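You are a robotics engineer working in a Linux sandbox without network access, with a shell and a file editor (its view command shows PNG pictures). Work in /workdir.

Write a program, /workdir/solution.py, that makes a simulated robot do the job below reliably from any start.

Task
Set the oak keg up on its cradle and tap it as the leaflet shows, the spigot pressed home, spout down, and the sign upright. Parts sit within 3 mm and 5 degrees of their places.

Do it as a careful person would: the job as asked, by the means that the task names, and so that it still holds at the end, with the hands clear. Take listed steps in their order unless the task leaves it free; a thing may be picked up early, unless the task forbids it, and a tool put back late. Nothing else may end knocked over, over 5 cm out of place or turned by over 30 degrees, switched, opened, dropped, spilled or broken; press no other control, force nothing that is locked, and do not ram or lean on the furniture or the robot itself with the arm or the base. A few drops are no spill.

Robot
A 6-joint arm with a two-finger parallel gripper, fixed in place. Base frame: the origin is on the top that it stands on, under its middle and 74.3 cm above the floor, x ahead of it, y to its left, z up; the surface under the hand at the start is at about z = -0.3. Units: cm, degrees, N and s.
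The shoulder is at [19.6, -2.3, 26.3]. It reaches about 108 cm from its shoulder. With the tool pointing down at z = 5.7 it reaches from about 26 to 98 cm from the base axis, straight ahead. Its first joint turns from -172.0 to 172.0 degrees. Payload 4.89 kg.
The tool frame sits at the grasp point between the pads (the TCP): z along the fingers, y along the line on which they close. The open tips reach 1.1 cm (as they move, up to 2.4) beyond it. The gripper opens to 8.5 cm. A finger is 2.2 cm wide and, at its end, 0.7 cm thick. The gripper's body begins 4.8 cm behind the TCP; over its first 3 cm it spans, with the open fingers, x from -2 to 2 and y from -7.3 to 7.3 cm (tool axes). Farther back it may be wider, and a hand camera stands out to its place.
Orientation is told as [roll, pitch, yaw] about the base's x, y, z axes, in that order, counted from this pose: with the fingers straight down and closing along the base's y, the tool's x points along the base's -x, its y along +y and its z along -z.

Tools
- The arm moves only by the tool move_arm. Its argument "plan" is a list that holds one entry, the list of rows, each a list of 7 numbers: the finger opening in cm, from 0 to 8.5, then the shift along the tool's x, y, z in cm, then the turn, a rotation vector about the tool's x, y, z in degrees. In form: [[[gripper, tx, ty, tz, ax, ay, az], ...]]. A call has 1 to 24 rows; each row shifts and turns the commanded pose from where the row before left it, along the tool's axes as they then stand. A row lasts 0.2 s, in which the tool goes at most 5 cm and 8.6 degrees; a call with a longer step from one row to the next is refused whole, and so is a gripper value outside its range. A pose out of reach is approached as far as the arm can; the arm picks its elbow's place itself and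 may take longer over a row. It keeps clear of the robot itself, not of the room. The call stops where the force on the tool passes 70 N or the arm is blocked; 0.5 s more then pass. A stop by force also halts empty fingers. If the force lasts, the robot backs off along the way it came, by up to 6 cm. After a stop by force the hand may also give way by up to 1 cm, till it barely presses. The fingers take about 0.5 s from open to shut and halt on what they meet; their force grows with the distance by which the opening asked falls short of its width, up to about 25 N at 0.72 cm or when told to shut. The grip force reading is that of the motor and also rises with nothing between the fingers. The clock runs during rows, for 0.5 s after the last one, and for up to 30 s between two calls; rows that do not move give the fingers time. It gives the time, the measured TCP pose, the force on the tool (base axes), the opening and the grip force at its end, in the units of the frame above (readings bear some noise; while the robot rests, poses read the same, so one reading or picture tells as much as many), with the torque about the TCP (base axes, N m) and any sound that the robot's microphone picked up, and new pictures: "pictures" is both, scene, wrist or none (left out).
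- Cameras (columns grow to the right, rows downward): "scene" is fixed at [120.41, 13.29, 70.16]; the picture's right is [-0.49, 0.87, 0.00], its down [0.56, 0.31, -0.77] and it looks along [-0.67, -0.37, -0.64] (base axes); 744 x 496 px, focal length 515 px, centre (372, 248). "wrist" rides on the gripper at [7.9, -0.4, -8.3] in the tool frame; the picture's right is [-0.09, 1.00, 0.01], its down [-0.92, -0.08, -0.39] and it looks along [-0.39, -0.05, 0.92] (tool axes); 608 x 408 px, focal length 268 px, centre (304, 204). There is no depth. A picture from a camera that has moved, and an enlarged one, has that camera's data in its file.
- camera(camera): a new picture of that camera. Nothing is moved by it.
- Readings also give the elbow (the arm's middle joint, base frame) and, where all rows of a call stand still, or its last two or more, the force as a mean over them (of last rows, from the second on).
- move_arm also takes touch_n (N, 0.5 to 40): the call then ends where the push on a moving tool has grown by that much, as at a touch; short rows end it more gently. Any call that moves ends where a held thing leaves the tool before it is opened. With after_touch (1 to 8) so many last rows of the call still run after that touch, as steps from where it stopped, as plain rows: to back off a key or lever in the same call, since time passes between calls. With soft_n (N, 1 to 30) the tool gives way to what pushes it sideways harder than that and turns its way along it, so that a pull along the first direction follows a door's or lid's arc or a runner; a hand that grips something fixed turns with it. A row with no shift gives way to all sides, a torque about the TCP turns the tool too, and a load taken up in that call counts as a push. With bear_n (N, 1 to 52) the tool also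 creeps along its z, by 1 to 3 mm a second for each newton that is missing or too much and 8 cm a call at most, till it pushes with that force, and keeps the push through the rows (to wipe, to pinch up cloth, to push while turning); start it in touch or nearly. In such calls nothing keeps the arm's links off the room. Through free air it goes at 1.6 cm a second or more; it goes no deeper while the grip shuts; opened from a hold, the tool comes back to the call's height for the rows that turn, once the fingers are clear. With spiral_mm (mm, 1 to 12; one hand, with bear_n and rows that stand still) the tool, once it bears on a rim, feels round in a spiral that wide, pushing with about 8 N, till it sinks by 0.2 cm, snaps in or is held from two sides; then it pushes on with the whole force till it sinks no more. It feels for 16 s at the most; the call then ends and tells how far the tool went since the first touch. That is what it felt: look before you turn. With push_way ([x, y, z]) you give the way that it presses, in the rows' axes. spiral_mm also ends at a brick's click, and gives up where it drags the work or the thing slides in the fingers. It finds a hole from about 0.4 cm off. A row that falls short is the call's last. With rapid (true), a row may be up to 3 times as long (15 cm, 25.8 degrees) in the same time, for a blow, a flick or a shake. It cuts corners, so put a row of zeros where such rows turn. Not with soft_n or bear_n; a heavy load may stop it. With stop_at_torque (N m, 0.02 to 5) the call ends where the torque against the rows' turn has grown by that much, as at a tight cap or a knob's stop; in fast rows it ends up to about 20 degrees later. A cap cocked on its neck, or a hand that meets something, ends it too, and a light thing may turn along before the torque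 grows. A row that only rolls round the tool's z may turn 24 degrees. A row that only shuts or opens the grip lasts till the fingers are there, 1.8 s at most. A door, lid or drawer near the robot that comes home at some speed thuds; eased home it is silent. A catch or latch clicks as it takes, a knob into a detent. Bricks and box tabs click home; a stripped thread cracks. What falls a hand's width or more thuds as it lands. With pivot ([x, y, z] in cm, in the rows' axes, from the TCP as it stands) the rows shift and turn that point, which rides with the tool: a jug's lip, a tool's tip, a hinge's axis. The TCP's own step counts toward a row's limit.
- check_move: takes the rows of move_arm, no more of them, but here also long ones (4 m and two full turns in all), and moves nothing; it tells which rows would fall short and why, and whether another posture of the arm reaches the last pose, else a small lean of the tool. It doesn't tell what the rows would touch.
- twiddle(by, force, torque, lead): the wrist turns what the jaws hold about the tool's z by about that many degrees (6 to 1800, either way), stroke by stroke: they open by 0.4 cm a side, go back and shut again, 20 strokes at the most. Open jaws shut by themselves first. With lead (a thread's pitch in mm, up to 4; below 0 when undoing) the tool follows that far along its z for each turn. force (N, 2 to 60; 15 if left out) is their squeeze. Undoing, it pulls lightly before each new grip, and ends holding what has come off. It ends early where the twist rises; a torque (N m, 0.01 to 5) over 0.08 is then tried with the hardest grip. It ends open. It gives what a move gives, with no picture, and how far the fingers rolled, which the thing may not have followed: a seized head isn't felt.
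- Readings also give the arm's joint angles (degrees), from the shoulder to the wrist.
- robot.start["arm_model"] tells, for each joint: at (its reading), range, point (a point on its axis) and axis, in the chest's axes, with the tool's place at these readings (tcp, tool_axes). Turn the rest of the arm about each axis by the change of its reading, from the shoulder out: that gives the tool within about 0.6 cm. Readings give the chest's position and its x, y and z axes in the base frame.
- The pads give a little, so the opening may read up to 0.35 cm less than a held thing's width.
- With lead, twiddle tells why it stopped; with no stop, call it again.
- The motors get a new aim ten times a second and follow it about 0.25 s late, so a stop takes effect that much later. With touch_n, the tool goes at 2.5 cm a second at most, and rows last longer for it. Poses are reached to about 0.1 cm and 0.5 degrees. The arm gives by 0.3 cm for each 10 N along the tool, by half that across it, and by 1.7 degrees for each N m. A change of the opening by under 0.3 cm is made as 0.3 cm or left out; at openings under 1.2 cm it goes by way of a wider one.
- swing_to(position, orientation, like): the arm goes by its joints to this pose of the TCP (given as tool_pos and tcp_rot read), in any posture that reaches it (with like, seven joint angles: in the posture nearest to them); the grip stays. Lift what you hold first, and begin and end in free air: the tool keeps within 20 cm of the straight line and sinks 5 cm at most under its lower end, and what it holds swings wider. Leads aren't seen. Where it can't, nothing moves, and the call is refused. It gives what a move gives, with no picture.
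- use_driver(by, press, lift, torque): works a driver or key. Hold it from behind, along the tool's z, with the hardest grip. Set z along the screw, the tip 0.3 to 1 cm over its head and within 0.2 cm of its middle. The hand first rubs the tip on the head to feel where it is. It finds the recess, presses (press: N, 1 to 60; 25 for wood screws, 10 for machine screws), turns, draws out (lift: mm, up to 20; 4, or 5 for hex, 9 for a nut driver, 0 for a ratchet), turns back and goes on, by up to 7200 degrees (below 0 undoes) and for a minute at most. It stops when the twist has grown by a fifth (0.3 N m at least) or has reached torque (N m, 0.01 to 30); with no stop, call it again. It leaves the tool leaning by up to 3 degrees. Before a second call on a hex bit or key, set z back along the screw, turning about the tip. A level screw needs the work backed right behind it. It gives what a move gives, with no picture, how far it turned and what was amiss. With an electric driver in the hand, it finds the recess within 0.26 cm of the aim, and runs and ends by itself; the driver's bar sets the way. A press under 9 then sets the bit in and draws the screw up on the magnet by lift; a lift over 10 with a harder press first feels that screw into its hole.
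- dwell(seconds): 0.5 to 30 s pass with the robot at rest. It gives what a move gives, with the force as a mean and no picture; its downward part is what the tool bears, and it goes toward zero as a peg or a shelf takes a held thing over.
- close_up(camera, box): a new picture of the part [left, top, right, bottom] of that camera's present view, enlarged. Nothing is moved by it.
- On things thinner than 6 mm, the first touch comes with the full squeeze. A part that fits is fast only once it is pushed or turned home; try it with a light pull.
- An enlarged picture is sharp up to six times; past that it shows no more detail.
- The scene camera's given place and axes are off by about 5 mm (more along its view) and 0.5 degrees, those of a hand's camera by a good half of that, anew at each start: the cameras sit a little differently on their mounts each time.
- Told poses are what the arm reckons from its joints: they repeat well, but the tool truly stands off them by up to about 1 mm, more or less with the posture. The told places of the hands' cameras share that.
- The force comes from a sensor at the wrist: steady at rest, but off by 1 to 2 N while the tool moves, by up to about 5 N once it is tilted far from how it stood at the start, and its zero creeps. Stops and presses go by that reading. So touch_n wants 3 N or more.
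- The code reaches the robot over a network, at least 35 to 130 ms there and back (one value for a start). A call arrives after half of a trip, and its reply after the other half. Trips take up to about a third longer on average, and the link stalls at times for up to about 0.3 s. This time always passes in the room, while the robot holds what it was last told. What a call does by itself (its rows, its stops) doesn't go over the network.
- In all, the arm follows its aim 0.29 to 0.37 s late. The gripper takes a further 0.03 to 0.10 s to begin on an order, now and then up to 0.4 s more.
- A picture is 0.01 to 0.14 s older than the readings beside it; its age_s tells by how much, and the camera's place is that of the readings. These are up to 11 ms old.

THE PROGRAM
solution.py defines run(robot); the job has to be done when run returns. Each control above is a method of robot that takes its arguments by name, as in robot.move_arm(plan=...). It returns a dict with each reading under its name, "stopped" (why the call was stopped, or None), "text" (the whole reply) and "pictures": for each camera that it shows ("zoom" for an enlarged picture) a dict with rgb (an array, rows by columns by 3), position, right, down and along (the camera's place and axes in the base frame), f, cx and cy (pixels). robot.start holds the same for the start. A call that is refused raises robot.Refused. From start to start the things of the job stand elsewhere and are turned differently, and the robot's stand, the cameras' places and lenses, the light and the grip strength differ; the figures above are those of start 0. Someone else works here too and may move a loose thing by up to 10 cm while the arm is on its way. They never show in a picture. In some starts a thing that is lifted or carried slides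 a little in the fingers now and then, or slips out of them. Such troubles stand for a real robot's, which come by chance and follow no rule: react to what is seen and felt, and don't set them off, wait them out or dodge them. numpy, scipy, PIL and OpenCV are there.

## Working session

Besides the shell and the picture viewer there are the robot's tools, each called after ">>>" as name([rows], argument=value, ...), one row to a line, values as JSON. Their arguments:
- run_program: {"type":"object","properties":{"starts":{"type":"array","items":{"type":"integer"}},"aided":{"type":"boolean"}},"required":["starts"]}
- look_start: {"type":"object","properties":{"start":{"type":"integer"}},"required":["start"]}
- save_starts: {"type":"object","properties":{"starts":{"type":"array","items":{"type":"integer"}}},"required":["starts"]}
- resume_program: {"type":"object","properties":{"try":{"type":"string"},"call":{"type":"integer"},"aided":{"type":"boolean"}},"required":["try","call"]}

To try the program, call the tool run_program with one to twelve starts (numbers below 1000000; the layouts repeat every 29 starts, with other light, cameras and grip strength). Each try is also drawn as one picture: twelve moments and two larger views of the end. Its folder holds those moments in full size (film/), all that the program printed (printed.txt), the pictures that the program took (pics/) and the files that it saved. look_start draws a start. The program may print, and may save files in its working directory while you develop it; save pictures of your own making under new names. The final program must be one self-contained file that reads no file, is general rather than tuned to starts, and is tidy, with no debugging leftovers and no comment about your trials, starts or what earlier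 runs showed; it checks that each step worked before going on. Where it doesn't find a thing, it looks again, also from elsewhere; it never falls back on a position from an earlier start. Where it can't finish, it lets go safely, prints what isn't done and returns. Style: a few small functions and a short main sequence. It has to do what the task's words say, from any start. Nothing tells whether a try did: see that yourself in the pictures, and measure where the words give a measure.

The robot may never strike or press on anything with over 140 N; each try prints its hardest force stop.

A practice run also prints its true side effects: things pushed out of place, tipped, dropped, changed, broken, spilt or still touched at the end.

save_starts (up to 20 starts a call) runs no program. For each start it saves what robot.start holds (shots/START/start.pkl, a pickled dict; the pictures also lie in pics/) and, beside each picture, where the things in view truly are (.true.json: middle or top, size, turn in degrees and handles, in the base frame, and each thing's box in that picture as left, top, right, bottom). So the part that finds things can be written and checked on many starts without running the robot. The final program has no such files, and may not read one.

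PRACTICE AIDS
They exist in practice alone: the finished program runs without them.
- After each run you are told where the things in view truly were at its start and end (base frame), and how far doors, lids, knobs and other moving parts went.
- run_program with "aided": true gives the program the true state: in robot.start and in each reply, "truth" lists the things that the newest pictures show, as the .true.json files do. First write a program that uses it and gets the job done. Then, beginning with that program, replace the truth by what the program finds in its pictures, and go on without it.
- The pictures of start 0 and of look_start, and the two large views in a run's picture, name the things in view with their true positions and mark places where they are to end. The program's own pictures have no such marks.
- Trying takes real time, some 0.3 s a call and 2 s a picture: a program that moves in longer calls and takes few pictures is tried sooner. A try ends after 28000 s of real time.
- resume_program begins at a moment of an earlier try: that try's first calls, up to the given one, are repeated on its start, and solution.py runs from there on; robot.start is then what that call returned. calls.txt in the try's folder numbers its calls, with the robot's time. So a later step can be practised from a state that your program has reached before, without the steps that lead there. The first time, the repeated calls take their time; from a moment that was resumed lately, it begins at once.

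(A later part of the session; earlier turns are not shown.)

```bash
cd /workdir && cat src/70_finding.py
```

```text
# ---------------------------------------------------------------- finding things

COARSE, FINE = 0.4, 0.2         # the pitches of reliefs for large and for small things

# From where the board is measured: azimuth from the robot's side, slant, height, and roll of the wrist.
HIGH_STATIONS = [(0, 0, 42, 0), (0, 0, 42, 120), (100, 35, 42, 90), (0, 40, 42, 0), (-100, 35, 42, -90), (180, 20, 42, -120)]
LOW_STATIONS = [(0, 15, 22, -100), (0, 0, 22, 60)]

# Things whose ends differ by an opening alone: its rim, the way that it faces, and the move that swaps the ends.
OPENINGS = {'keg': (TAP_HOLE, (0, -1, 0), turn(z=180)), 'dish': (DISH_RIM, UP, shift(*DISH_RIM.middle) @ turn(x=180))}


def sight_board(bench, views, near=None):
    """The board's pose in the views, wherever it is or near a pose, and its agreement."""
    shape = KINDS['board'].shape.moved(scale=bench.scale)
    if near is None:
        found = Relief(views, shift(45), 60, 100, 0.5).candidates(shape, shift(z=1), range(0, 360, 3), 4)
    else:
        relief = Relief(views, near, 20, 22, 0.25)
        found = [one for z in np.arange(-4, 4.1, 0.5) for one in relief.candidates(shape, shift(z=z), (-2, -1, 0, 1, 2), 1)]
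    spread, reach = ([1, 1, 0.5, 0.1, 0.1, 2], 0.8) if near is None else ([1, 1, 1, 1, 1, 1], 0.4)
    fits = [fit_pose(shape, views, pose, spread, reach) for _, pose in sorted(found, key=lambda one: -one[0])[:4]]
    return max(fits, key=lambda fit: fit[1], default=(None, 0))


def levelled(pose, z=None):
    return shift(*pose[:2, 3], pose[2, 3] if z is None else z) @ turn(z=heading(pose[:3, 0]))


def find_board(bench):
    """The board's rough pose, proposed by the scene camera or else by the hand camera, and confirmed from above."""
    def outlooks():
        yield [bench.arm.look(camera='scene')]
        for azimuth in 0, -45, 45, -90, 90:
            if bench.face(SHOULDER * [1, 1, 0] + 55 * slanted(azimuth, 90), distance=55):
                yield [bench.arm.look()]
                yield [bench.arm.look(camera='scene')]

    for views in outlooks():
        pose, agreed = sight_board(bench, views)
        if agreed > 0.3 and bench.face(levelled(pose, 1)[:3, 3], distance=43):
            pose, agreed = sight_board(bench, [bench.arm.look()], levelled(pose, 1))
            if agreed > 0.55:
                return levelled(pose, 1)
    raise Trouble('the board was not found')


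def calibrate(bench, stations, earlier=()):
    """Measure the board's pose, the kit's size and how the hand camera sits; return the sightings of the board."""
    rough, arm, sightings = bench.board.pose, bench.arm, list(earlier)
    corners = grid((-11, 11), (-15, 10), [0]).reshape(-1, 3)
    middle, front = apply(rough, corners.mean(0)), heading(SHOULDER - rough[:3, 3])
    for azimuth, slant, height, roll in stations:
        if bench.face(middle, slanted(front + azimuth, slant), height / np.cos(np.radians(slant)), roll):
            view = arm.look(apply(rough, corners))
            pose, agreed = sight_board(bench, [view], rough)
            if agreed > 0.55:
                sightings.append((view, apply(inv(view.pose) @ pose, corners * bench.scale)))
    if len(sightings) < 4:
        raise Trouble('the board could not be measured')

    def misses(x):
        board = apply(rough @ shift(*x[:3]) @ turn(z=x[3]), corners * (bench.scale + x[4]))
        pairs = [(apply(inv(view.told @ nudge(x[5:])), board), seen) for view, seen in sightings]
        angles = np.ravel([a[:, :2] / a[:, 2:] - b[:, :2] / b[:, 2:] for a, b in pairs])
        return np.r_[angles / 0.001, x[5:] / 0.5]

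    x = least_squares(misses, np.zeros(11), loss='soft_l1').x
    print('DBG calib', len(sightings), x.round(3), np.abs(misses(x)).max(), bench.scale + x[4])
    bench.scale += x[4]
    bench.things[0] = Thing('board', bench.scale, rough @ shift(*x[:3]) @ turn(z=x[3]))
    arm.mounts['wrist'] = nudge(x[5:])
    return sightings


def calibrate_scene(bench, views):
    """Measure how the scene camera sits, by its views of the board."""
    board, told, screen, best = bench.board, views[0].told, bench.bodies(bench.board), SURE
    for aside in sorted(itertools.product(np.linspace(-3.5, 3.5, 11), repeat=2), key=norm):
        pose, agreed = fit_pose(board.shape, views, shift(*told[:3, :2] @ aside) @ board.pose, [0.5] * 6, 0.6, screen)
        if agreed > LIKELY:
            pose, agreed = fit_pose(board.shape, views, pose, [0.5] * 6, 0.4, screen)
        if agreed > best:
            print('DBG scene', offset(board.pose, pose).round(2), round(agreed, 2), np.round(aside, 1))
            bench.arm.mounts['scene'], best = inv(told) @ board.pose @ inv(pose) @ told, agreed
            bench.scene_doubt = 0.12 if best > 0.85 else 0.3
        if best > 0.92:
            return


def fly_over(bench, side=UP):
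    """Views of the whole bench."""
    spots = [(x, y) for y, xs in ((-14, (-44, -22, 0, 22, 44)), (14, (44, 22, 0, -22, -44))) for x in xs]
    views = []
    for x, y in spots:
        spot = bench.top @ shift(x, y)
        if bench.face(spot[:3, 3], side, 43 / side[2]):
            views += [bench.arm.look(), bench.arm.look(apply(spot, circle(14, 0).edges[:, :3]))]
    return views


def sharpest(views, point, screen, count=6):
    seeing = [view for view in views if view.sees(point[None], screen)[0]]
    return sorted(seeing, key=lambda view: norm(view.pose[:3, 3] - point) / view.focal)[:count]


def could_rest(bench, thing, pose):
    """Whether in that pose the thing would lie on the bench or on something else, and neither inside of the other.
    A light part counts only if the thing's views still show it: it may have been knocked away."""
    def clashes(other):
        depth = min(thing.shape.gap(apply(inv(pose) @ other.pose, other.shape.skin), 1), other.body.gap(middle, 1))
        return depth < -0.35 and fit_pose(other.shape, thing.views, other.pose, UNMOVED, 0.2)[1] > 0.3

    skin, middle = apply(pose, thing.shape.skin), apply(pose, [thing.shape.middle])
    light = [other for other in bench.loose() if other is not thing and other.name not in OPENINGS]
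    height = skin[:, 2].min() - bench.level
    return (height > -0.5 and min(height, bench.bodies(thing).gap(skin, 1)) < 0.9 and not any(map(clashes, light))
            and bench.bodies(thing, *light, *bench.named('dish')).gap(middle, 1) > -0.35)


def distinct(thing, found, count):
    """The fittest of the scored poses that differ from each other."""
    scores, poses = [], []
    for score, pose in sorted(found, key=lambda one: -one[0]):
        if all(norm(thing.likeness(pose, other) - other) > 0.7 for other in poses):
            scores.append(score)
            poses.append(pose)
    middles = np.reshape([apply(pose, thing.shape.middle) for pose in poses], (-1, 3))
    return [(scores[i], poses[i]) for i in fittest(np.array(scores), middles, count)]


def level_candidates(bench, thing, relief, rest):
    """Scored poses of a thing in one of its rests, on the bench or on a fixture."""
    supports = [other for other in bench.things if other.floors and other.known]
    floors = [(0, ~relief.footprint(sum((support.body for support in supports), Shape())))]
    floors += [(z, relief.footprint(support.body)) for support in supports for z in support.floors if thing.grips]
    step, upright = min(15, np.degrees(2.2 * relief.pitch / thing.shape.radius)), rest[2, 2] > 0.99
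    yaws = np.arange(0, (thing.repeat or 1) if abs(rest[2, 2]) > 0.99 else 360, step)
    found = [one for z, where in floors if where.any() and (upright or z in (0, bench.board.floors[-1]))
             for one in relief.candidates(thing.shape, shift(z=z) @ rest, yaws, 25, where)]
    others = bench.bodies(thing, *supports)
    found = [(score, pose) for score, pose in found if others.gap(apply(pose, thing.shape.skin), 1) > -0.35]
    return distinct(thing, found, 8 if upright else 4)


def proposals(bench, thing, relief, rests):
    """Poses at which the relief's views seem to show the thing, with their merits, the best first."""
    found = [(0.6, pose, UNMOVED) for pose in bench.holder_seats(thing)]
    found += [(*one, RESTING) for rest in rests for one in level_candidates(bench, thing, relief, rest)]
    if len(rests) > 1 and max(relief.size) < 300:       # a patch can be searched in all attitudes
        found += [(*one, FREE) for one in distinct(thing, tumbled(thing.shape, relief), 20)]
    screen, others, fits = bench.bodies(thing), bench.bodies(thing, *[one for one in bench.things if one.floors]), []
    for score, pose, spread in found:
        views = sharpest(relief.views, apply(pose, thing.shape.middle), others)
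        fitted, agreed = fit_pose(thing.shape, views, pose, spread, 0.4, screen)
        fits += [(score * agreed ** 2, one) for one in (fitted, pose)]
    return sorted(fits, key=lambda fit: -fit[0])


def close_ups(bench, things):
    """A view of each thing from where the camera is; over the board, they are set right by the board's edges."""
    board, views = bench.board, [bench.arm.look(thing.body.corners) for thing in things]
    pose, agreed = board.pose, 0
    if bench.over_board(things[0]):
        pose, agreed = fit_pose(board.shape, [bench.arm.look(board.body.corners)], board.pose, [0.07, 0.07, 0.03, 0, 0, 0.1],
                                0.25, bench.bodies(board))
        print('DBG   register', offset(board.pose, pose).round(2), round(agreed, 2))
    for view in views:
        view.pose, view.doubt = board.pose @ inv(pose) @ view.pose if agreed > LIKELY else view.pose, 0.06
    return views


def look_closely(bench, things):
    """Give each of the things its views from two sides of the first, other ones each time."""
    first, seen = things[0], []
    front, heights = heading(SHOULDER - first.middle) + 35 * first.looks, first.body.corners[:, 2]
    crown = np.r_[first.middle[:2], heights.max() - 0.3 * np.ptp(heights)]
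    screen = bench.bodies(first, *bench.riders(first))
    for azimuth in 50, -50, 140, -140:
        if len(seen) < 2 and bench.face(crown, slanted(front + azimuth, 38), 19 + first.shape.radius, screen=screen):
            seen.append(close_ups(bench, things))
    for number, thing in enumerate(things):
        thing.views = [views[number] for views in seen]


def find_neck(bench, keg):
    """The keg's pose, rolled about its axis to where its neck shows, from its sides if need be."""
    neck, screen = NECK.moved(scale=bench.scale) + Shape(keg.shape.solids[:1]), bench.bodies(keg)
    pose, agreed = refit(keg.shape, keg.views, keg.pose, FREE, screen)

    def rolled(roll):
        return fit_pose(neck, keg.views, pose @ turn(y=roll), [0.1, 0.05, 0.05, 0.2, 3, 0.2], 0.4, screen, pose @ turn(y=roll))

    print('DBG   neck', round(agreed, 2), round(rolled(0)[1], 2))
    if agreed < DOUBTFUL or rolled(0)[1] > LIKELY:
        return pose
    for side in 90, -90:
        if bench.face(pose[:3, 3], slanted(heading(pose[:3, 1]) + side, 55), 34):
            keg.views += close_ups(bench, [keg])
    print('DBG   necks', [(roll, round(float(rolled(roll)[1]), 2)) for roll in range(0, 360, 5) if rolled(roll)[1] > 0.3])
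    return max(map(rolled, range(0, 360, 5)), key=lambda fit: fit[1])[0]


def inspect(bench, thing, others=()):
    """Measure a thing's pose from close by, and check on that occasion that other things have stayed put."""
    look_closely(bench, [thing, *others])
    for other in others:
        pose, agreed = fit_pose(other.shape, other.views, other.pose, FITTED, 0.3, bench.bodies(other))
        print('DBG   also', other.name, offset(other.pose, pose).round(2), round(agreed, 2))
        moved = norm(apply(pose - other.pose, other.shape.middle)) > 0.25 or angle(pose[:3, 2], other.pose[:3, 2]) > 4
        other.known = agreed > DOUBTFUL and not moved
        other.pose = pose if other.known and agreed > SURE else other.pose
    guess = find_neck(bench, thing) if thing.name == 'keg' else thing.pose
    pose, agreed = refit(thing.shape, thing.views, guess, FREE, bench.bodies(thing))
    print('DBG   seen', thing.name, offset(thing.pose, pose).round(2), round(agreed, 2))
    thing.known = agreed > (LIKELY if norm(apply(pose - thing.pose, thing.shape.middle)) < 0.7 else SURE)
    thing.pose, thing.looks = (pose, 0) if thing.known else (thing.pose, thing.looks + 1)
    return thing.known


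def find_opening(bench, thing, rim, facing, swap):
    """Turn the thing's pose end for end if its opening is at the other end."""
    rim = rim.moved(scale=bench.scale)

    def shows(pose):
        outward = pose[:3, :3] @ facing
        if outward[2] < -0.7 or not bench.face(apply(pose, rim.middle), outward + 0.3 * UP, 26):
            return 0.3
        view = bench.arm.look(apply(pose, rim.corners))
        return refit(rim, [view], pose, [0.1, 0.1, 0.1, 0, 0, 0], bench.bodies(thing))[1]

    agreed = shows(thing.pose)
    print('DBG opening', agreed)
    if agreed < LIKELY and shows(thing.pose @ swap) > agreed + 0.1:
        thing.pose = thing.pose @ swap


def find_top_edge(sign):
    """Note the lettering of the standing sign; later, turn its pose over if the lettering is upside down."""
    middle = shift(*sign.shape.middle)
    view = min(sign.views, key=lambda view: abs(abs(angle(view.pose[:3, 3] - sign.middle, sign.pose[:3, 1]) - 90) - 90))
    side = np.sign((view.pose[:3, 3] - sign.middle) @ sign.pose[:3, 1])
    points = grid(side * np.linspace(-2.4, 2.4, 48), [0.3 * side], np.linspace(-1.5, 1.5, 30))[:, 0]
    letters = cv2.blur(read(view.tones, view.project(apply(sign.pose @ middle, points))).sum(2), (3, 3))
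    if sign.lettering is None:
        sign.lettering = letters - letters[::-1, ::-1]
    if (letters * sign.lettering).sum() < 0:
        sign.pose = sign.pose @ middle @ turn(y=180) @ inv(middle)


def examine(bench, thing, guesses, wide_views):
    """Look closely at one spot; return the agreement, pose and views of the guess or other pose that fits best."""
    def best_of(guesses, spread):
        fits = [fit_pose(thing.shape, thing.views, guess, spread, 0.4, bench.bodies(thing)) for guess in guesses]
        fits = [(agreed - 0.03 * (tilt(pose) > 20), pose) for pose, agreed in fits if could_rest(bench, thing, pose)]
        return max(fits, key=lambda fit: fit[0], default=(0, thing.pose))

    thing.pose = guesses[0]
    look_closely(bench, [thing])
    agreed, pose = best_of([find_neck(bench, thing)] if thing.name == 'keg' else guesses, RESTING)
    print('DBG found', thing.name, [len(guesses)], round(agreed, 2), apply(pose, thing.shape.middle).round(2), round(tilt(pose), 1))
    if agreed < SURE and thing.grips and thing.views:
        views = thing.views + sharpest(wide_views, thing.middle, Shape(), 3)
        relief = relief_of(bench, views, 0.06 + 0.015 * thing.shape.radius, thing.middle, 3 + thing.shape.radius)
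        other = best_of([pose for _, pose in distinct(thing, tumbled(thing.shape, relief), 20)], FREE)
        print('DBG tumbled', thing.name, round(other[0], 2), apply(other[1], thing.shape.middle).round(2), round(tilt(other[1]), 1))
        agreed, pose = other if other[0] > max(agreed, LIKELY) + 0.05 else (agreed, pose)
    return agreed, pose, thing.views


def find(bench, thing, relief, rests):
    """Go through the proposals for a thing till a close look confirms one; those at one spot share that look."""
    last, seen = thing.pose, []
    found = proposals(bench, thing, relief, rests)
    left = [pose for merit, pose in found[:24] if merit > max(0.03, 0.4 * found[0][0])]
    while left and len(seen) < 4 and all(agreed < SURE for agreed, *_ in seen):
        here = np.array([norm(apply(pose - left[0], thing.shape.middle)) < 2 for pose in left])
        seen.append(examine(bench, thing, list(itertools.compress(left, here)), relief.views))
        left = list(itertools.compress(left, ~here))
    agreed, pose, thing.views = max(seen, key=lambda one: one[0], default=(0, None, []))
    thing.known = agreed > LIKELY
    thing.pose = pose if thing.known else last
    if thing.known and thing.name in OPENINGS:
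        find_opening(bench, thing, *OPENINGS[thing.name])
    if thing.known and thing.name == 'sign':
        find_top_edge(thing)
    if thing.known and any(norm(apply(seat - pose, thing.shape.middle)) < 0.6 for seat in bench.holder_seats(thing)):
        thing.home = thing.pose
    return thing.known


def look_around(bench, point, first):
    """Views of the bench round a point, from above and from three sides."""
    spot, views = shift(*point[:2], bench.level), []
    for side in [UP] + [slanted(first + azimuth, 28) for azimuth in (0, 120, 240)]:
        if bench.face(spot[:3, 3], side, 38):
            views += [bench.arm.look(), bench.arm.look(apply(spot, circle(12, 0).edges[:, :3]))]
    return views


def relief_of(bench, views, pitch, patch=None, half=24):
    """The relief of the bench or of a patch of it, with what is known blanked; the keg may be in front of anything low."""
    known = [thing for thing in bench.things if thing.known and (pitch < COARSE or thing.name == 'leaflet')]
    screen = sum((Shape(edges=thing.body.edges) if thing.floors else thing.body for thing in known), MOUNTING + TRUNK)
    if patch is None:
        return Relief(views, bench.top, *BENCH_HALF, pitch, screen)
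    return Relief(views, shift(*patch[:2], bench.level), half, half, pitch, screen)


def new_reliefs(bench, pitch, spots=(), rounds=3):
    """Reliefs from new views, round the spots and all over the bench, in each round from other sides."""
    front = heading(-bench.top[:3, 1])
    for azimuth in (0, 70, -70)[:rounds]:
        for spot in spots:
            yield relief_of(bench, look_around(bench, spot, front + azimuth), pitch, spot)
        yield relief_of(bench, fly_over(bench, slanted(front + azimuth, 25)), pitch)


def find_again(bench, thing, rests, rounds=3):
    """Search for a thing where it was last or else on the fixtures, and all over the bench; tell whether it was found."""
    headroom, seen = bench.headroom, thing.pose is not None
    spots = [thing.middle] if seen else [one.middle for one in bench.things if one.floors and one.known and thing.grips]

    def still_there():
        return seen and inspect(bench, thing)

    try:
        bench.keep_above(max(headroom, np.ptp(thing.shape.corners[:, 2]) + 4))
        reliefs = new_reliefs(bench, COARSE if thing.name == 'keg' else FINE, spots, rounds)
        return still_there() or any(find(bench, thing, relief, rests) or still_there() for relief in reliefs)
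    finally:
        bench.headroom = headroom


def find_leaflet(bench):
    """The leaflet, which is the tallest thing on the bench and has a size of its own, by views from the front."""
    front, views = heading(-bench.top[:3, 1]), []
    for outlooks, askew in ([(-10, -25), (10, 25)], 30), ([(-25, 10), (25, -10)], 60), ([(-40, -30), (0, 0), (40, 30)], 180):
        for x, azimuth in outlooks:
            if bench.face(apply(bench.top, [x, WALL_Y - 12, TALLEST / 2]), slanted(front + azimuth, 35), 55):
                views.append(bench.arm.look())
        relief, fits = relief_of(bench, views, COARSE), []
        for leaflet in [Thing('leaflet', size) for size in np.linspace(0.93, 1.01, 7)]:
            for score, guess in relief.candidates(leaflet.shape, np.eye(4), np.arange(-askew, askew, 1.5), 4):
                pose, agreed = fit_pose(leaflet.shape, views, guess, RESTING)
                fits.append((score * agreed ** 2, agreed, leaflet, pose))
        _, agreed, leaflet, pose = max(fits, key=lambda fit: fit[0], default=(0, 0, None, None))
        print('DBG leaflet', len(views), round(agreed, 2), round(leaflet.shape.corners[:, 0].max() / 20.9, 2), apply(pose, leaflet.shape.middle).round(1))
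        if agreed > (SURE if askew < 180 else LIKELY):
            leaflet.pose, leaflet.known = pose, True
            return leaflet
    raise Trouble('the leaflet was not found')


def survey(bench):
    """Find everything on the bench: first the board, then what is tall, then the rest."""
    bench.keep_above(TALLEST)
    bench.things = [Thing('board', bench.scale, find_board(bench))]
    sightings = calibrate(bench, HIGH_STATIONS)
    bench.things.append(find_leaflet(bench))
    views = fly_over(bench)
    from_afar = bench.arm.look(bench.board.body.corners, 'scene')
    bench.headroom, keg, on_chock = 16, Thing('keg', bench.scale), [shift(z=CHOCK_Z * bench.scale)]
    bench.things.append(keg)
    if not find(bench, keg, relief_of(bench, views, COARSE), on_chock) and not find_again(bench, keg, on_chock):
        raise GiveUp('the keg was not found')
    bench.things.append(Thing('chock', bench.scale, levelled(keg.pose, bench.level)))
    bench.headroom, keg.home = 8, keg.pose
    views += [view for view, _ in calibrate(bench, LOW_STATIONS, sightings)]
    for view in views:
        view.pose = view.told @ bench.arm.mounts['wrist']
    for names in ('rack', 'rail', 'rail', 'saddle', 'saddle', 'stand', 'spigot', 'sign'), ('dish', 'bung', 'peg', 'handle'):
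        relief = relief_of(bench, views, FINE)
        for name in names:
            bench.things.append(Thing(name, bench.scale))
            find(bench, bench.things[-1], relief, bench.things[-1].rests[:1])
    calibrate_scene(bench, [from_afar, bench.arm.look(bench.board.body.corners, 'scene')])
    bench.headroom = 0
```

```bash
cd /workdir && cat src/50_arm.py src/60_bench.py src/30_arm_model.py
```

```text
# ---------------------------------------------------------------- the robot

LONGEST_ROW = 4.99, 8.59        # the shift and the turn that one row may have


class Arm:
    """The robot's controls, in poses of the base frame."""

    def __init__(self, robot):
        self.robot, self.reading = robot, robot.start
        self.aim, self.opening, self.heard = self.tool, 8.5, ''
        self.first = {name: View(picture, np.eye(4), Shape()) for name, picture in robot.start['pictures'].items()}
        self.mounts = {name: np.eye(4) for name in self.first}          # how the cameras sit off their told poses
        self.lens = inv(self.tool) @ self.first['wrist'].told

    @property
    def tool(self):
        roll, pitch, yaw = self.reading['tcp_rot']
        return shift(*self.reading['tool_pos']) @ turn(z=yaw) @ turn(y=pitch) @ turn(x=roll) @ DOWN

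    @property
    def joints(self):
        return joints_for(self.aim, 1 if self.reading['joint angles'][5] > 0 else -1)

    @property
    def width(self):
        return float(np.clip(self.reading['width'], 0, 8.5))

    @property
    def force(self):
        return np.array(self.reading.get('mean force', self.reading['wrist_force']))

    def follow(self, poses, **options):
        """Go through the poses; tell why the robot stopped, if it did."""
        for first in range(0, len(poses), 24):
            way = [self.aim] + poses[first:first + 24]
            if len(straight(*way[:2], *LONGEST_ROW)) > 1:
                return 'it fell short of its way'
            self.reading = self.robot.move_arm(plan=self.plan(way), **options)
            self.heard += str(self.reading.get('heard', ''))
            self.aim = way[-1]
            if self.reading['stopped']:
                passed = [pose for a, b in zip(way, way[1:]) for pose in [a] + straight(a, b, 0.04, 0.3)]
                self.aim = min(passed, key=lambda pose: norm((pose - self.tool) * [5, 5, 5, 1]))
            miss = offset(self.aim, self.tool)
            if 'bear_n' in options or norm(self.force) < 7 and (norm(miss[:3]) > 0.35 or norm(miss[3:]) > 1.5):
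                self.aim = self.tool
            elif norm(self.force) < 7 and norm((way[0] - way[-1])[:3, 3]) > 3:
                self.aim = self.aim @ nudge(0.3 * miss)
            if self.reading['stopped']:
                break
        return self.reading['stopped']

    def plan(self, way):
        return [[[float(self.opening), *offset(a, b).tolist()] for a, b in zip(way, way[1:])]]

    def slide_to(self, pose, step=3.0, **options):
        return self.follow(straight(self.aim, pose, step), **options)

    def settle_at(self, pose):
        """Come as near to a pose close by as the arm's smallest steps allow."""
        for _ in range(3):
            miss = (offset(self.tool, pose).reshape(2, 3) @ self.tool[:3, :3].T)
            miss *= np.abs(miss) > [[0.065], [0.3]]
            if miss.any():
                self.follow([self.aim @ nudge(0.7 * (miss @ self.tool[:3, :3]).ravel())])

    def feel(self, *steps):
        """Make small steps, rest, and tell the force."""
        poses = [shift(*way) @ self.aim for way in np.cumsum([np.zeros(3), *steps], axis=0)]
        self.follow(poses[1:] + poses[-1:] * 6)
        return self.force

    def set_opening(self, opening):
        self.opening = float(np.clip(opening, 0, 8.5))
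        self.follow([self.aim])

    def allows(self, poses):
        """Whether the robot would go through the poses without meeting itself."""
        way = [self.aim] + poses[::-1][::len(poses) // 24 + 1][::-1]
        return 'would fall short' not in self.robot.check_move(plan=self.plan(way))

    def view(self, picture, camera='wrist'):
        hand = hand_shape(round(self.width, 1)).moved(self.tool)
        return View(picture, self.mounts[camera], hand if camera == 'wrist' else hand + arm_shape(self.joints))

    def look(self, points=None, camera='wrist'):
        """A view, enlarged round the points where there are any."""
        if points is not None:
            whole = self.first[camera]
            pose = (self.tool @ self.lens if camera == 'wrist' else whole.told) @ self.mounts[camera]
            pixels = np.clip(whole.project(apply(whole.told @ inv(pose), points)), 0, whole.size)
            half = whole.size * np.clip(0.6 * ((np.ptp(pixels, axis=0) + 10) / whole.size).max(), 1 / 12, 1 / 2)
            middle = np.clip((pixels.min(0) + pixels.max(0)) / 2, half, whole.size - half)
            if half[0] < 0.45 * whole.size[0]:
                box = np.r_[middle - half, middle + half].round().astype(int).tolist()
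                return self.view(self.robot.close_up(camera=camera, box=box)['pictures']['zoom'], camera)
        return self.view(self.robot.camera(camera=camera)['pictures'][camera], camera)


# ---------------------------------------------------------------- knowing the bench

UP = np.array([0.0, 0.0, 1.0])
RESTING = [0.3, 0.3, 0.1, 1, 1, 4]          # spreads for a thing on a known level surface,
FREE = [0.3, 0.3, 0.3, 3, 3, 3]             # for one that may lie any way,
UNMOVED = [0.2, 0.2, 0.03, 0.3, 0.3, 2]     # for one that has been measured,
FITTED = [0.1, 0.1, 0.05, 1, 1, 1]          # for one that sits in its place,
IN_HAND = [0.1, 0.04, 0.1, 0.7, 2, 0.7]     # and, in the axes of the tool, for one between the pads
TIGHT = 20                                  # the push beyond which a fit counts as tight
HOVER = 2.2                                 # how far before its place a carried thing halts
TALLEST = 27                                # the height of the leaflet on its easel
BENCH_HALF, WALL_Y = (64, 42), 39           # the bench round the board, and where the wall's sills begin


def slanted(azimuth, slant):
    return (turn(z=azimuth) @ turn(y=slant))[:3, 2]


class Bench:
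    """Where everything is, and moves of the arm among it."""

    def __init__(self, robot):
        self.arm = Arm(robot)
        self.things, self.held, self.held_width = [], None, 0
        self.hold, self.hold_agreed = None, 1       # the held thing's pose in the tool frame, and how well it was last seen so
        self.scale = 0.965          # the kit's size against its models
        self.scene_doubt = 1.0      # how far off the scene camera's views may be
        self.headroom = 0           # how tall the things may be that are not yet found
        self.barred = []            # tool poses that the arm has failed to get to

    @property
    def board(self):
        return self.things[0]

    @property
    def top(self):
        """The frame on the bench's top under the board."""
        return self.on_board(z=-BOARD_THICKNESS)

    @property
    def level(self):
        return self.board.pose[2, 3] - BOARD_THICKNESS * self.scale if self.things else 0

    def on_board(self, x=0.0, y=0.0, z=0.0):
        return self.board.pose @ scaled(shift(x, y, z), self.scale)

    def spot(self, pose, *how):
        """The place for a thing at a fixed pose, reached from above."""
        return Place(self.board, inv(self.board.pose) @ pose, *how)

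    def named(self, name):
        return [thing for thing in self.things if thing.name == name]

    def holder_seats(self, thing):
        """The thing's pose in its holder, or that of a holder under the thing that comes in it."""
        pairs = [(one, holder, scaled(KINDS[one.name].holder[1], self.scale))
                 for one in self.things for holder in self.things if holder.name in KINDS[one.name].holder[:1]]
        return ([holder.pose @ seat for one, holder, seat in pairs if one is thing and holder.known]
                + [one.pose @ inv(seat) for one, holder, seat in pairs if holder is thing and one.known])

    def riders(self, base):
        """The things that are fitted on a part, and those on them."""
        on_it = [thing for thing in self.things if thing.fitted and thing.place.base is base and base.grips]
        return [one for thing in on_it for one in [thing] + self.riders(thing)]

    def over_board(self, thing):
        return self.board.body.gap(thing.body.corners * [1, 1, 0] + self.board.middle * UP, 1) < 0

    def unsunk(self, thing, pose):
        """The pose, raised where the pictures make the thing seem sunk into the bench or the board."""
        floors = np.array([self.level, self.board.pose[2, 3]] if self.over_board(thing) else [self.level])
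        depths = floors - apply(pose, thing.shape.corners)[:, 2].min()
        return shift(z=depths[depths < 0.5].max(initial=0)) @ pose

    def loose(self):
        return [thing for thing in self.things if thing.grips and thing.known and not thing.fitted]

    def bodies(self, *but):
        """The things that stand about; one that is missed counts where it was till it has been sought."""
        but += self.held, *self.riders(self.held)
        there = [thing for thing in self.things if thing.pose is not None and not thing.sought and thing not in but]
        return sum((thing.body for thing in there), MOUNTING)

    def obstacles(self, *but):
        top = block((-200, 200), (-200, 200), (-10, self.headroom))
        if not self.things:
            return MOUNTING + top
        return self.bodies(*but) + (top + block((-200, 200), (WALL_Y, 200), (0, 150))).moved(self.top)

    def room(self):
        """A function that tells the clearance of the robot and of what it holds; low over the bench it counts less."""
        obstacles = self.obstacles()
        load = apply(self.hold, self.held.shape.skin) if self.held else np.array([[0, 0, 2.0]])
        opening = self.arm.width if self.held else max(self.arm.width, self.arm.opening)
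        return lambda joints: min(clearance(joints, opening, obstacles, load),
                                  1.2 + 0.18 * (apply(tool_at(joints), load)[:, 2].min() - self.level))

    def travel(self, tool, posture=1, tries=3):
        """Go to a tool pose by a clear way, halting where the wrist has to have turned over; tell whether it got there."""
        arm = self.arm
        turning = posture * arm.joints[4] < 0
        for way in itertools.islice(routes(arm.joints, joints_for(tool, posture), self.room()), 5):
            poses = [tool_at(joints) for joints in way if not turning or posture * joints[4] < 20]
            if arm.allows(poses):
                stopped = arm.follow(poses)
                self.check_hold()
                if stopped:
                    raise Trouble(f'the arm was stopped: {stopped}')
                return not turning or tries > 0 and self.travel(tool, posture, tries - 1)
        return False

    def approach(self, posture, before, tool, after):
        """Travel to the pose before a tool pose; that is barred unless the arm can go on through it."""
        if self.travel(before, posture) and self.arm.allows([tool, after]):
            return True
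        self.barred.append(tool)
        return False

    def bars(self, tool):
        return any(norm(offset(barred, tool) / [3, 3, 3, 15, 15, 15]) < 1 for barred in self.barred[-8:])

    def keep_above(self, headroom):
        """Rise over things up to that height, wherever they may be, and stay there from now on."""
        rise = self.level + headroom + 6 - self.arm.aim[2, 3]
        if rise > 0 and not self.travel(shift(z=rise) @ self.arm.aim):
            self.face(55 * slanted(heading(self.arm.aim[:3, 3]), 90), distance=headroom + 18)
        self.headroom = headroom

    def lose_held(self):
        """Count the held thing as lost under the hand: where it was taken, in its place, or on the bench."""
        thing, self.held = self.held, None
        held = self.arm.tool @ self.hold
        ends = [thing.pose, thing.place.goal] if thing.tries else [thing.pose]
        under = [pose for pose in ends if norm((held - pose)[:2, 3]) < 2]
        fall = (under + [shift(*held[:2, 3], self.level) @ thing.rests[0]])[0] @ inv(thing.pose)
        for one in self.riders(thing) + [thing]:
            one.pose, one.known, one.fitted = fall @ one.pose, False, False

    def check_hold(self):
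        """Notice when the fingers have closed further than the held thing lets them."""
        thing = self.held
        if thing and self.arm.width < self.held_width - 0.45:
            self.lose_held()
            raise Trouble(f'the {thing.name} has slipped out')

    def face(self, point, side=UP, distance=25.0, roll=None, screen=Shape()):
        """Bring the hand camera to where it sees the point from about that side; tell whether it got there."""
        now, options = self.arm.joints, []
        leans = [(0, 0)] + [(azimuth, lean) for lean in (18, 36, 54) for azimuth in range(0, 360, 30)]
        for (azimuth, lean), yaw, aside in itertools.product(leans, range(0, 360, 30), (4, 20)):
            tool = turn(*np.cross(UP, slanted(azimuth, 90)) * lean) @ turn(z=yaw) @ DOWN
            sight = (tool @ turn(y=-aside))[:3, 2]
            for far in (1, 1.3) if angle(-sight, side) < 45 else ():
                pose = shift(*(point - far * distance * sight - apply(tool, self.arm.lens[:3, 3]))) @ tool
                joints = joints_for(pose)
                if leeway(joints).min() > 0:
                    cost = angle(-sight, side) + 0.15 * lean + 50 * (far - 1) + 0.08 * np.abs(joints - now).sum()
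                    options.append((cost + (0 if roll is None else 0.4 * abs(joints[5] - roll)), pose))
        room = self.room()
        poses = (pose for _, pose in sorted(options, key=lambda option: option[0])
                 if not screen.hides((pose @ self.arm.lens)[:3, 3], point[None])[0] and room(joints_for(pose)) > 2)
        return any(self.travel(pose) for pose in itertools.islice(poses, 8))


# ---------------------------------------------------------------- the robot's build

DOWN = turn(y=180)                                  # the tool at roll, pitch and yaw 0
SHOULDER = np.array([6.0, 0.0, 26.3])               # where the first two axes cross
UPPER_ARM, FOREARM, WRIST_SIDE, WRIST_LENGTH, HAND_LENGTH = 42.5, 39.2, 13.4, 10.0, 24.18
HAND_CAMERA = (7.9, 0, -8.3)
JOINT_LIMITS = np.array([[-165, 165], [-90, 108], [7, 158.8], [-44, 268], [15, 155], [-171, 171]])
EXITS = [(0, 0, 0), (0, 0, 5), (0, 0, 10), (0, 0, 17), (0, 0, 26), (8, 0, 8), (-8, 0, 8), (14, 0, 20), (-14, 0, 20),
         (12, 0, 2), (0, -10, 0), (0, 10, 0)]       # straight moves with which a swing may begin: outward, aside, up
DETOURS = (-30, -50, -70, -90, -50, -120), (30, 10, 10, 60, 50, 120)       # how far the joints may stray in mid-swing


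def tip_reach(opening):
    """How far the finger tips stand out beyond the TCP."""
    return np.sqrt(5.75 ** 2 - (opening / 2 - 0.57) ** 2) - 3.3


@lru_cache(maxsize=None)
def hand_shape(opening):
    """The gripper and its camera in the tool frame; the two pads come first."""
    half, tip = opening / 2, tip_reach(opening)

    def link(width, *corners):
        return Shape([np.array([(x, y, z) for y, z in corners for x in (-width, width)])])

    pad = block((-1.1, 1.1), (half, half + 0.75), (tip - 3.75, tip))
    finger = (block((-0.75, 0.75), (half + 0.7, half + 1.4), (tip - 3.8, tip - 0.5))
              + block((-1.4, 1.4), (half + 0.1, half + 1.5), (tip - 5.2, tip - 3.75))
              + link(1.9, (half + 0.15, tip - 4.4), (half + 1.4, tip - 4.9), (2.0, -8.2), (0.7, -7.6))
              + link(0.8, (half + 1.4, tip - 3.8), (half + 3.2, tip - 4.4), (5.9 + 0.35 * half, tip - 8.8),
                     (5.6 + 0.25 * half, tip - 10.2), (3.0, -9.0)))
    body = (link(1.8, (-1.8, -4.8), (1.8, -4.8), (4.2, -8), (-4.2, -8), (4, -10), (-4, -10))
            + Shape(lathe((3.9, -20), (3.9, -10)).solids)
            + block((-5.5, -3), (-1.8, 1.8), (-12.1, -8.2))
            + block((3.5, 10.3), (-2.3, 2.3), (-12.4, -7.9)))
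    return pad + pad.moved(turn(z=180)) + finger + finger.moved(turn(z=180)) + body


MOUNTING = (block((-13.2, 15.3), (-21.8, 13.2), (6.5, 10.3)) + Shape(lathe((10, -1.5), (10, 7)).solids)
            + block((-11.5, -5.5), (-20, -14), (10, 120)))          # the robot's plate, its foot and its pole
TRUNK = Shape(lathe((7.5, 10), (7.5, 33)).solids).moved(shift(*SHOULDER[:2]))


def tool_at(joints):
    swing, upper, elbow, bend, side, roll = joints
    wrist = turn(z=swing) @ turn(y=upper) @ shift(z=UPPER_ARM) @ turn(y=elbow) @ shift(0, WRIST_SIDE, FOREARM)
    return (shift(*SHOULDER) @ wrist @ turn(y=-bend) @ shift(WRIST_LENGTH) @ turn(x=90 - side) @ DOWN
            @ turn(z=roll) @ shift(z=HAND_LENGTH))


def joints_for(tool, posture=1):
    """The joint angles, elbow up, for a tool pose; in posture -1 the wrist is turned over."""
    wrist = tool[:3, 3] - HAND_LENGTH * tool[:3, 2] - SHOULDER
    out = np.hypot(*wrist[:2])
    if out < WRIST_SIDE + 1:
        return np.zeros(6)
    swing = heading(wrist) - np.degrees(np.arcsin(WRIST_SIDE / out))
    axes = turn(z=-swing) @ tool @ DOWN
    pitch = np.arctan2(axes[0, 2], axes[2, 2]) + np.pi * (posture < 0)
    side, roll = posture * np.arccos(np.clip(-axes[1, 2], -1, 1)), np.arctan2(-posture * axes[1, 0], posture * axes[1, 1])
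    x, z = np.sqrt(out ** 2 - WRIST_SIDE ** 2) - WRIST_LENGTH * np.cos(pitch), wrist[2] + WRIST_LENGTH * np.sin(pitch)
    elbow = np.arccos(np.clip((x * x + z * z - UPPER_ARM ** 2 - FOREARM ** 2) / (2 * UPPER_ARM * FOREARM), -1, 1))
    upper = np.arctan2(x, z) - np.arctan2(FOREARM * np.sin(elbow), UPPER_ARM + FOREARM * np.cos(elbow))
    bend = (upper + elbow - pitch + 1.2) % (2 * np.pi) - 1.2
    return np.array([swing, *np.degrees([upper, elbow, bend, side, roll])])


def leeway(joints):
    """How far each joint keeps from its limits; below 0 for a pose out of reach."""
    joints = np.r_[joints[:4], abs(joints[4]), joints[5]]
    return np.minimum(joints - JOINT_LIMITS[:, 0], JOINT_LIMITS[:, 1] - joints)


def link_points(joints):
    """Points along the middle of the upper arm, of the forearm and of the wrist."""
    shoulder = shift(*SHOULDER) @ turn(z=joints[0]) @ turn(y=joints[1])
    elbow = shoulder @ shift(z=UPPER_ARM) @ turn(y=joints[2])
    wrist = elbow @ shift(z=FOREARM) @ turn(y=-joints[3])
    bends = [(0, y, 0) for y in (-3, 0, 4, 8)] + [(x, WRIST_SIDE, 0) for x in (-3, 0, 3, 6)]
    return (apply(shoulder, np.linspace([0, 13.8, 0], [0, 13.8, UPPER_ARM], 12)),
            apply(elbow, np.linspace([0, 0.7, 0], [0, 0.7, FOREARM], 12)),
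            np.r_[apply(wrist, bends), apply(tool_at(joints), [(0, 0, z) for z in (-27, -24.5, -22)])])


def arm_shape(joints):
    """The arm's links, roughly."""
    cube = grid(*[(-4.5, 4.5)] * 3).reshape(-1, 1, 3)
    return sum((Shape([(points + cube).reshape(-1, 3)]) for points in link_points(joints)), TRUNK)


def clearance(joints, opening, obstacles, load=None, most=3.0):
    """How far the robot, and the points of a load in its tool frame, keep from the obstacles; below 0 out of reach."""
    tool = tool_at(joints)
    hand = apply(tool, hand_shape(round(opening, 1)).skin)
    points = hand if load is None else np.r_[hand, apply(tool, load)]
    upper_arm, forearm, wrist = link_points(joints)
    ahead = apply(turn(z=-joints[0]), apply(tool, [0, 0, -HAND_LENGTH]) - SHOULDER)[0]      # of the first joint's axis

    def apart(a, b):
        return norm(a[:, None] - b, axis=2).min()

    return min(obstacles.gap(points, most), obstacles.gap(np.r_[forearm, wrist], most + 5) - 5,
               MOUNTING.gap(upper_arm, most + 6) - 6, TRUNK.gap(points, most), TRUNK.gap(wrist, most + 5) - 5,
               apart(upper_arm, points[::20]) - 8, apart(upper_arm, wrist) - 10, ahead - 5.5,
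               2.5 * (apart(forearm, points[::20]) - 4.5), 2 + 0.6 * np.delete(leeway(joints), 4).min())


def straight(a, b, step=3.0, turn_step=6.0):
    """Poses along the straight way from a to b, without a."""
    way = offset(a, b)
    count = int(max(norm(way[:3]) / step, norm(way[3:]) / turn_step)) + 1
    return [a @ nudge(way * i / count) for i in range(1, count + 1)]


def swung(first, last):
    """Joint angles that turn evenly from the first to the last, starting and ending gently."""
    coarse = [tool_at(joints) for joints in np.linspace(first, last, 9)]
    steps = np.array([offset(p, q) for p, q in zip(coarse, coarse[1:])])
    count = int(8 * max(norm(steps[:, :3], axis=1).max() / 4.2, norm(steps[:, 3:], axis=1).max() / 7.5)) + 1
    shares = np.cumsum([0.33, 0.67] + [1] * max(count - 2, 0) + [0.67, 0.33])
    return [first + (last - first) * share / shares[-1] for share in shares]


def halfway(first, last):
    """The joint angles between two others, with the wrist square unless it turns over."""
    middle = (first + last) / 2
    middle[4] = 45 * (np.sign(first[4]) + np.sign(last[4]))
    return middle


def routes(first, last, room):
    """Ways from the first joint angles to the last, first those on which room(joints) stays most ample."""
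    ends = [(tool_at(joints)[:3, 3], max(room(joints), least) - 0.1) for joints, least in ((first, -1), (last, -0.1))]

    def clear(way):
        return all(room(joints) >= min(ample, *(need + 0.15 * norm(tool_at(joints)[:3, 3] - end) for end, need in ends))
                   for joints in way)

    def frees(way):
        return clear(way[-1:]) and np.diff([room(joints) for joints in [first] + way]).min() > -0.05

    def exits(joints):
        pose = tool_at(joints)
        outward = turn(z=heading(pose[:3, 3] - SHOULDER))
        ways = [(up + 1.5 * np.hypot(out, aside), straight(pose, shift(*apply(outward, [out, aside, up])) @ pose))
                for out, aside, up in EXITS]
        ways = [(cost, [joints_for(one, np.sign(joints[4])) for one in poses]) for cost, poses in ways]
        return [(cost, way) for cost, way in ways if clear(way) or joints is first and frees(way)]

    for ample in 2.5, 1.2, 0.5:
        pairs = sorted(itertools.product(exits(first), exits(last)), key=lambda pair: pair[0][0] + pair[1][0])
        detours = np.random.default_rng(0).uniform(*DETOURS, (400, 6)) * np.linspace(0.4, 1, 400)[:, None]
        for ((_, out), (_, back)), detour in zip(itertools.cycle(pairs), [None] * len(pairs) + list(detours)):
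            by = [] if detour is None else [halfway(out[-1], back[-1]) + detour]
            if clear(by):
                swing = [joints for a, b in itertools.pairwise([out[-1], *by, back[-1]]) for joints in swung(a, b)]
                if clear(swing[::5]) and clear(swing):
                    yield out + out[-1:] + swing + back[-1:] + back[::-1] + [last]
```

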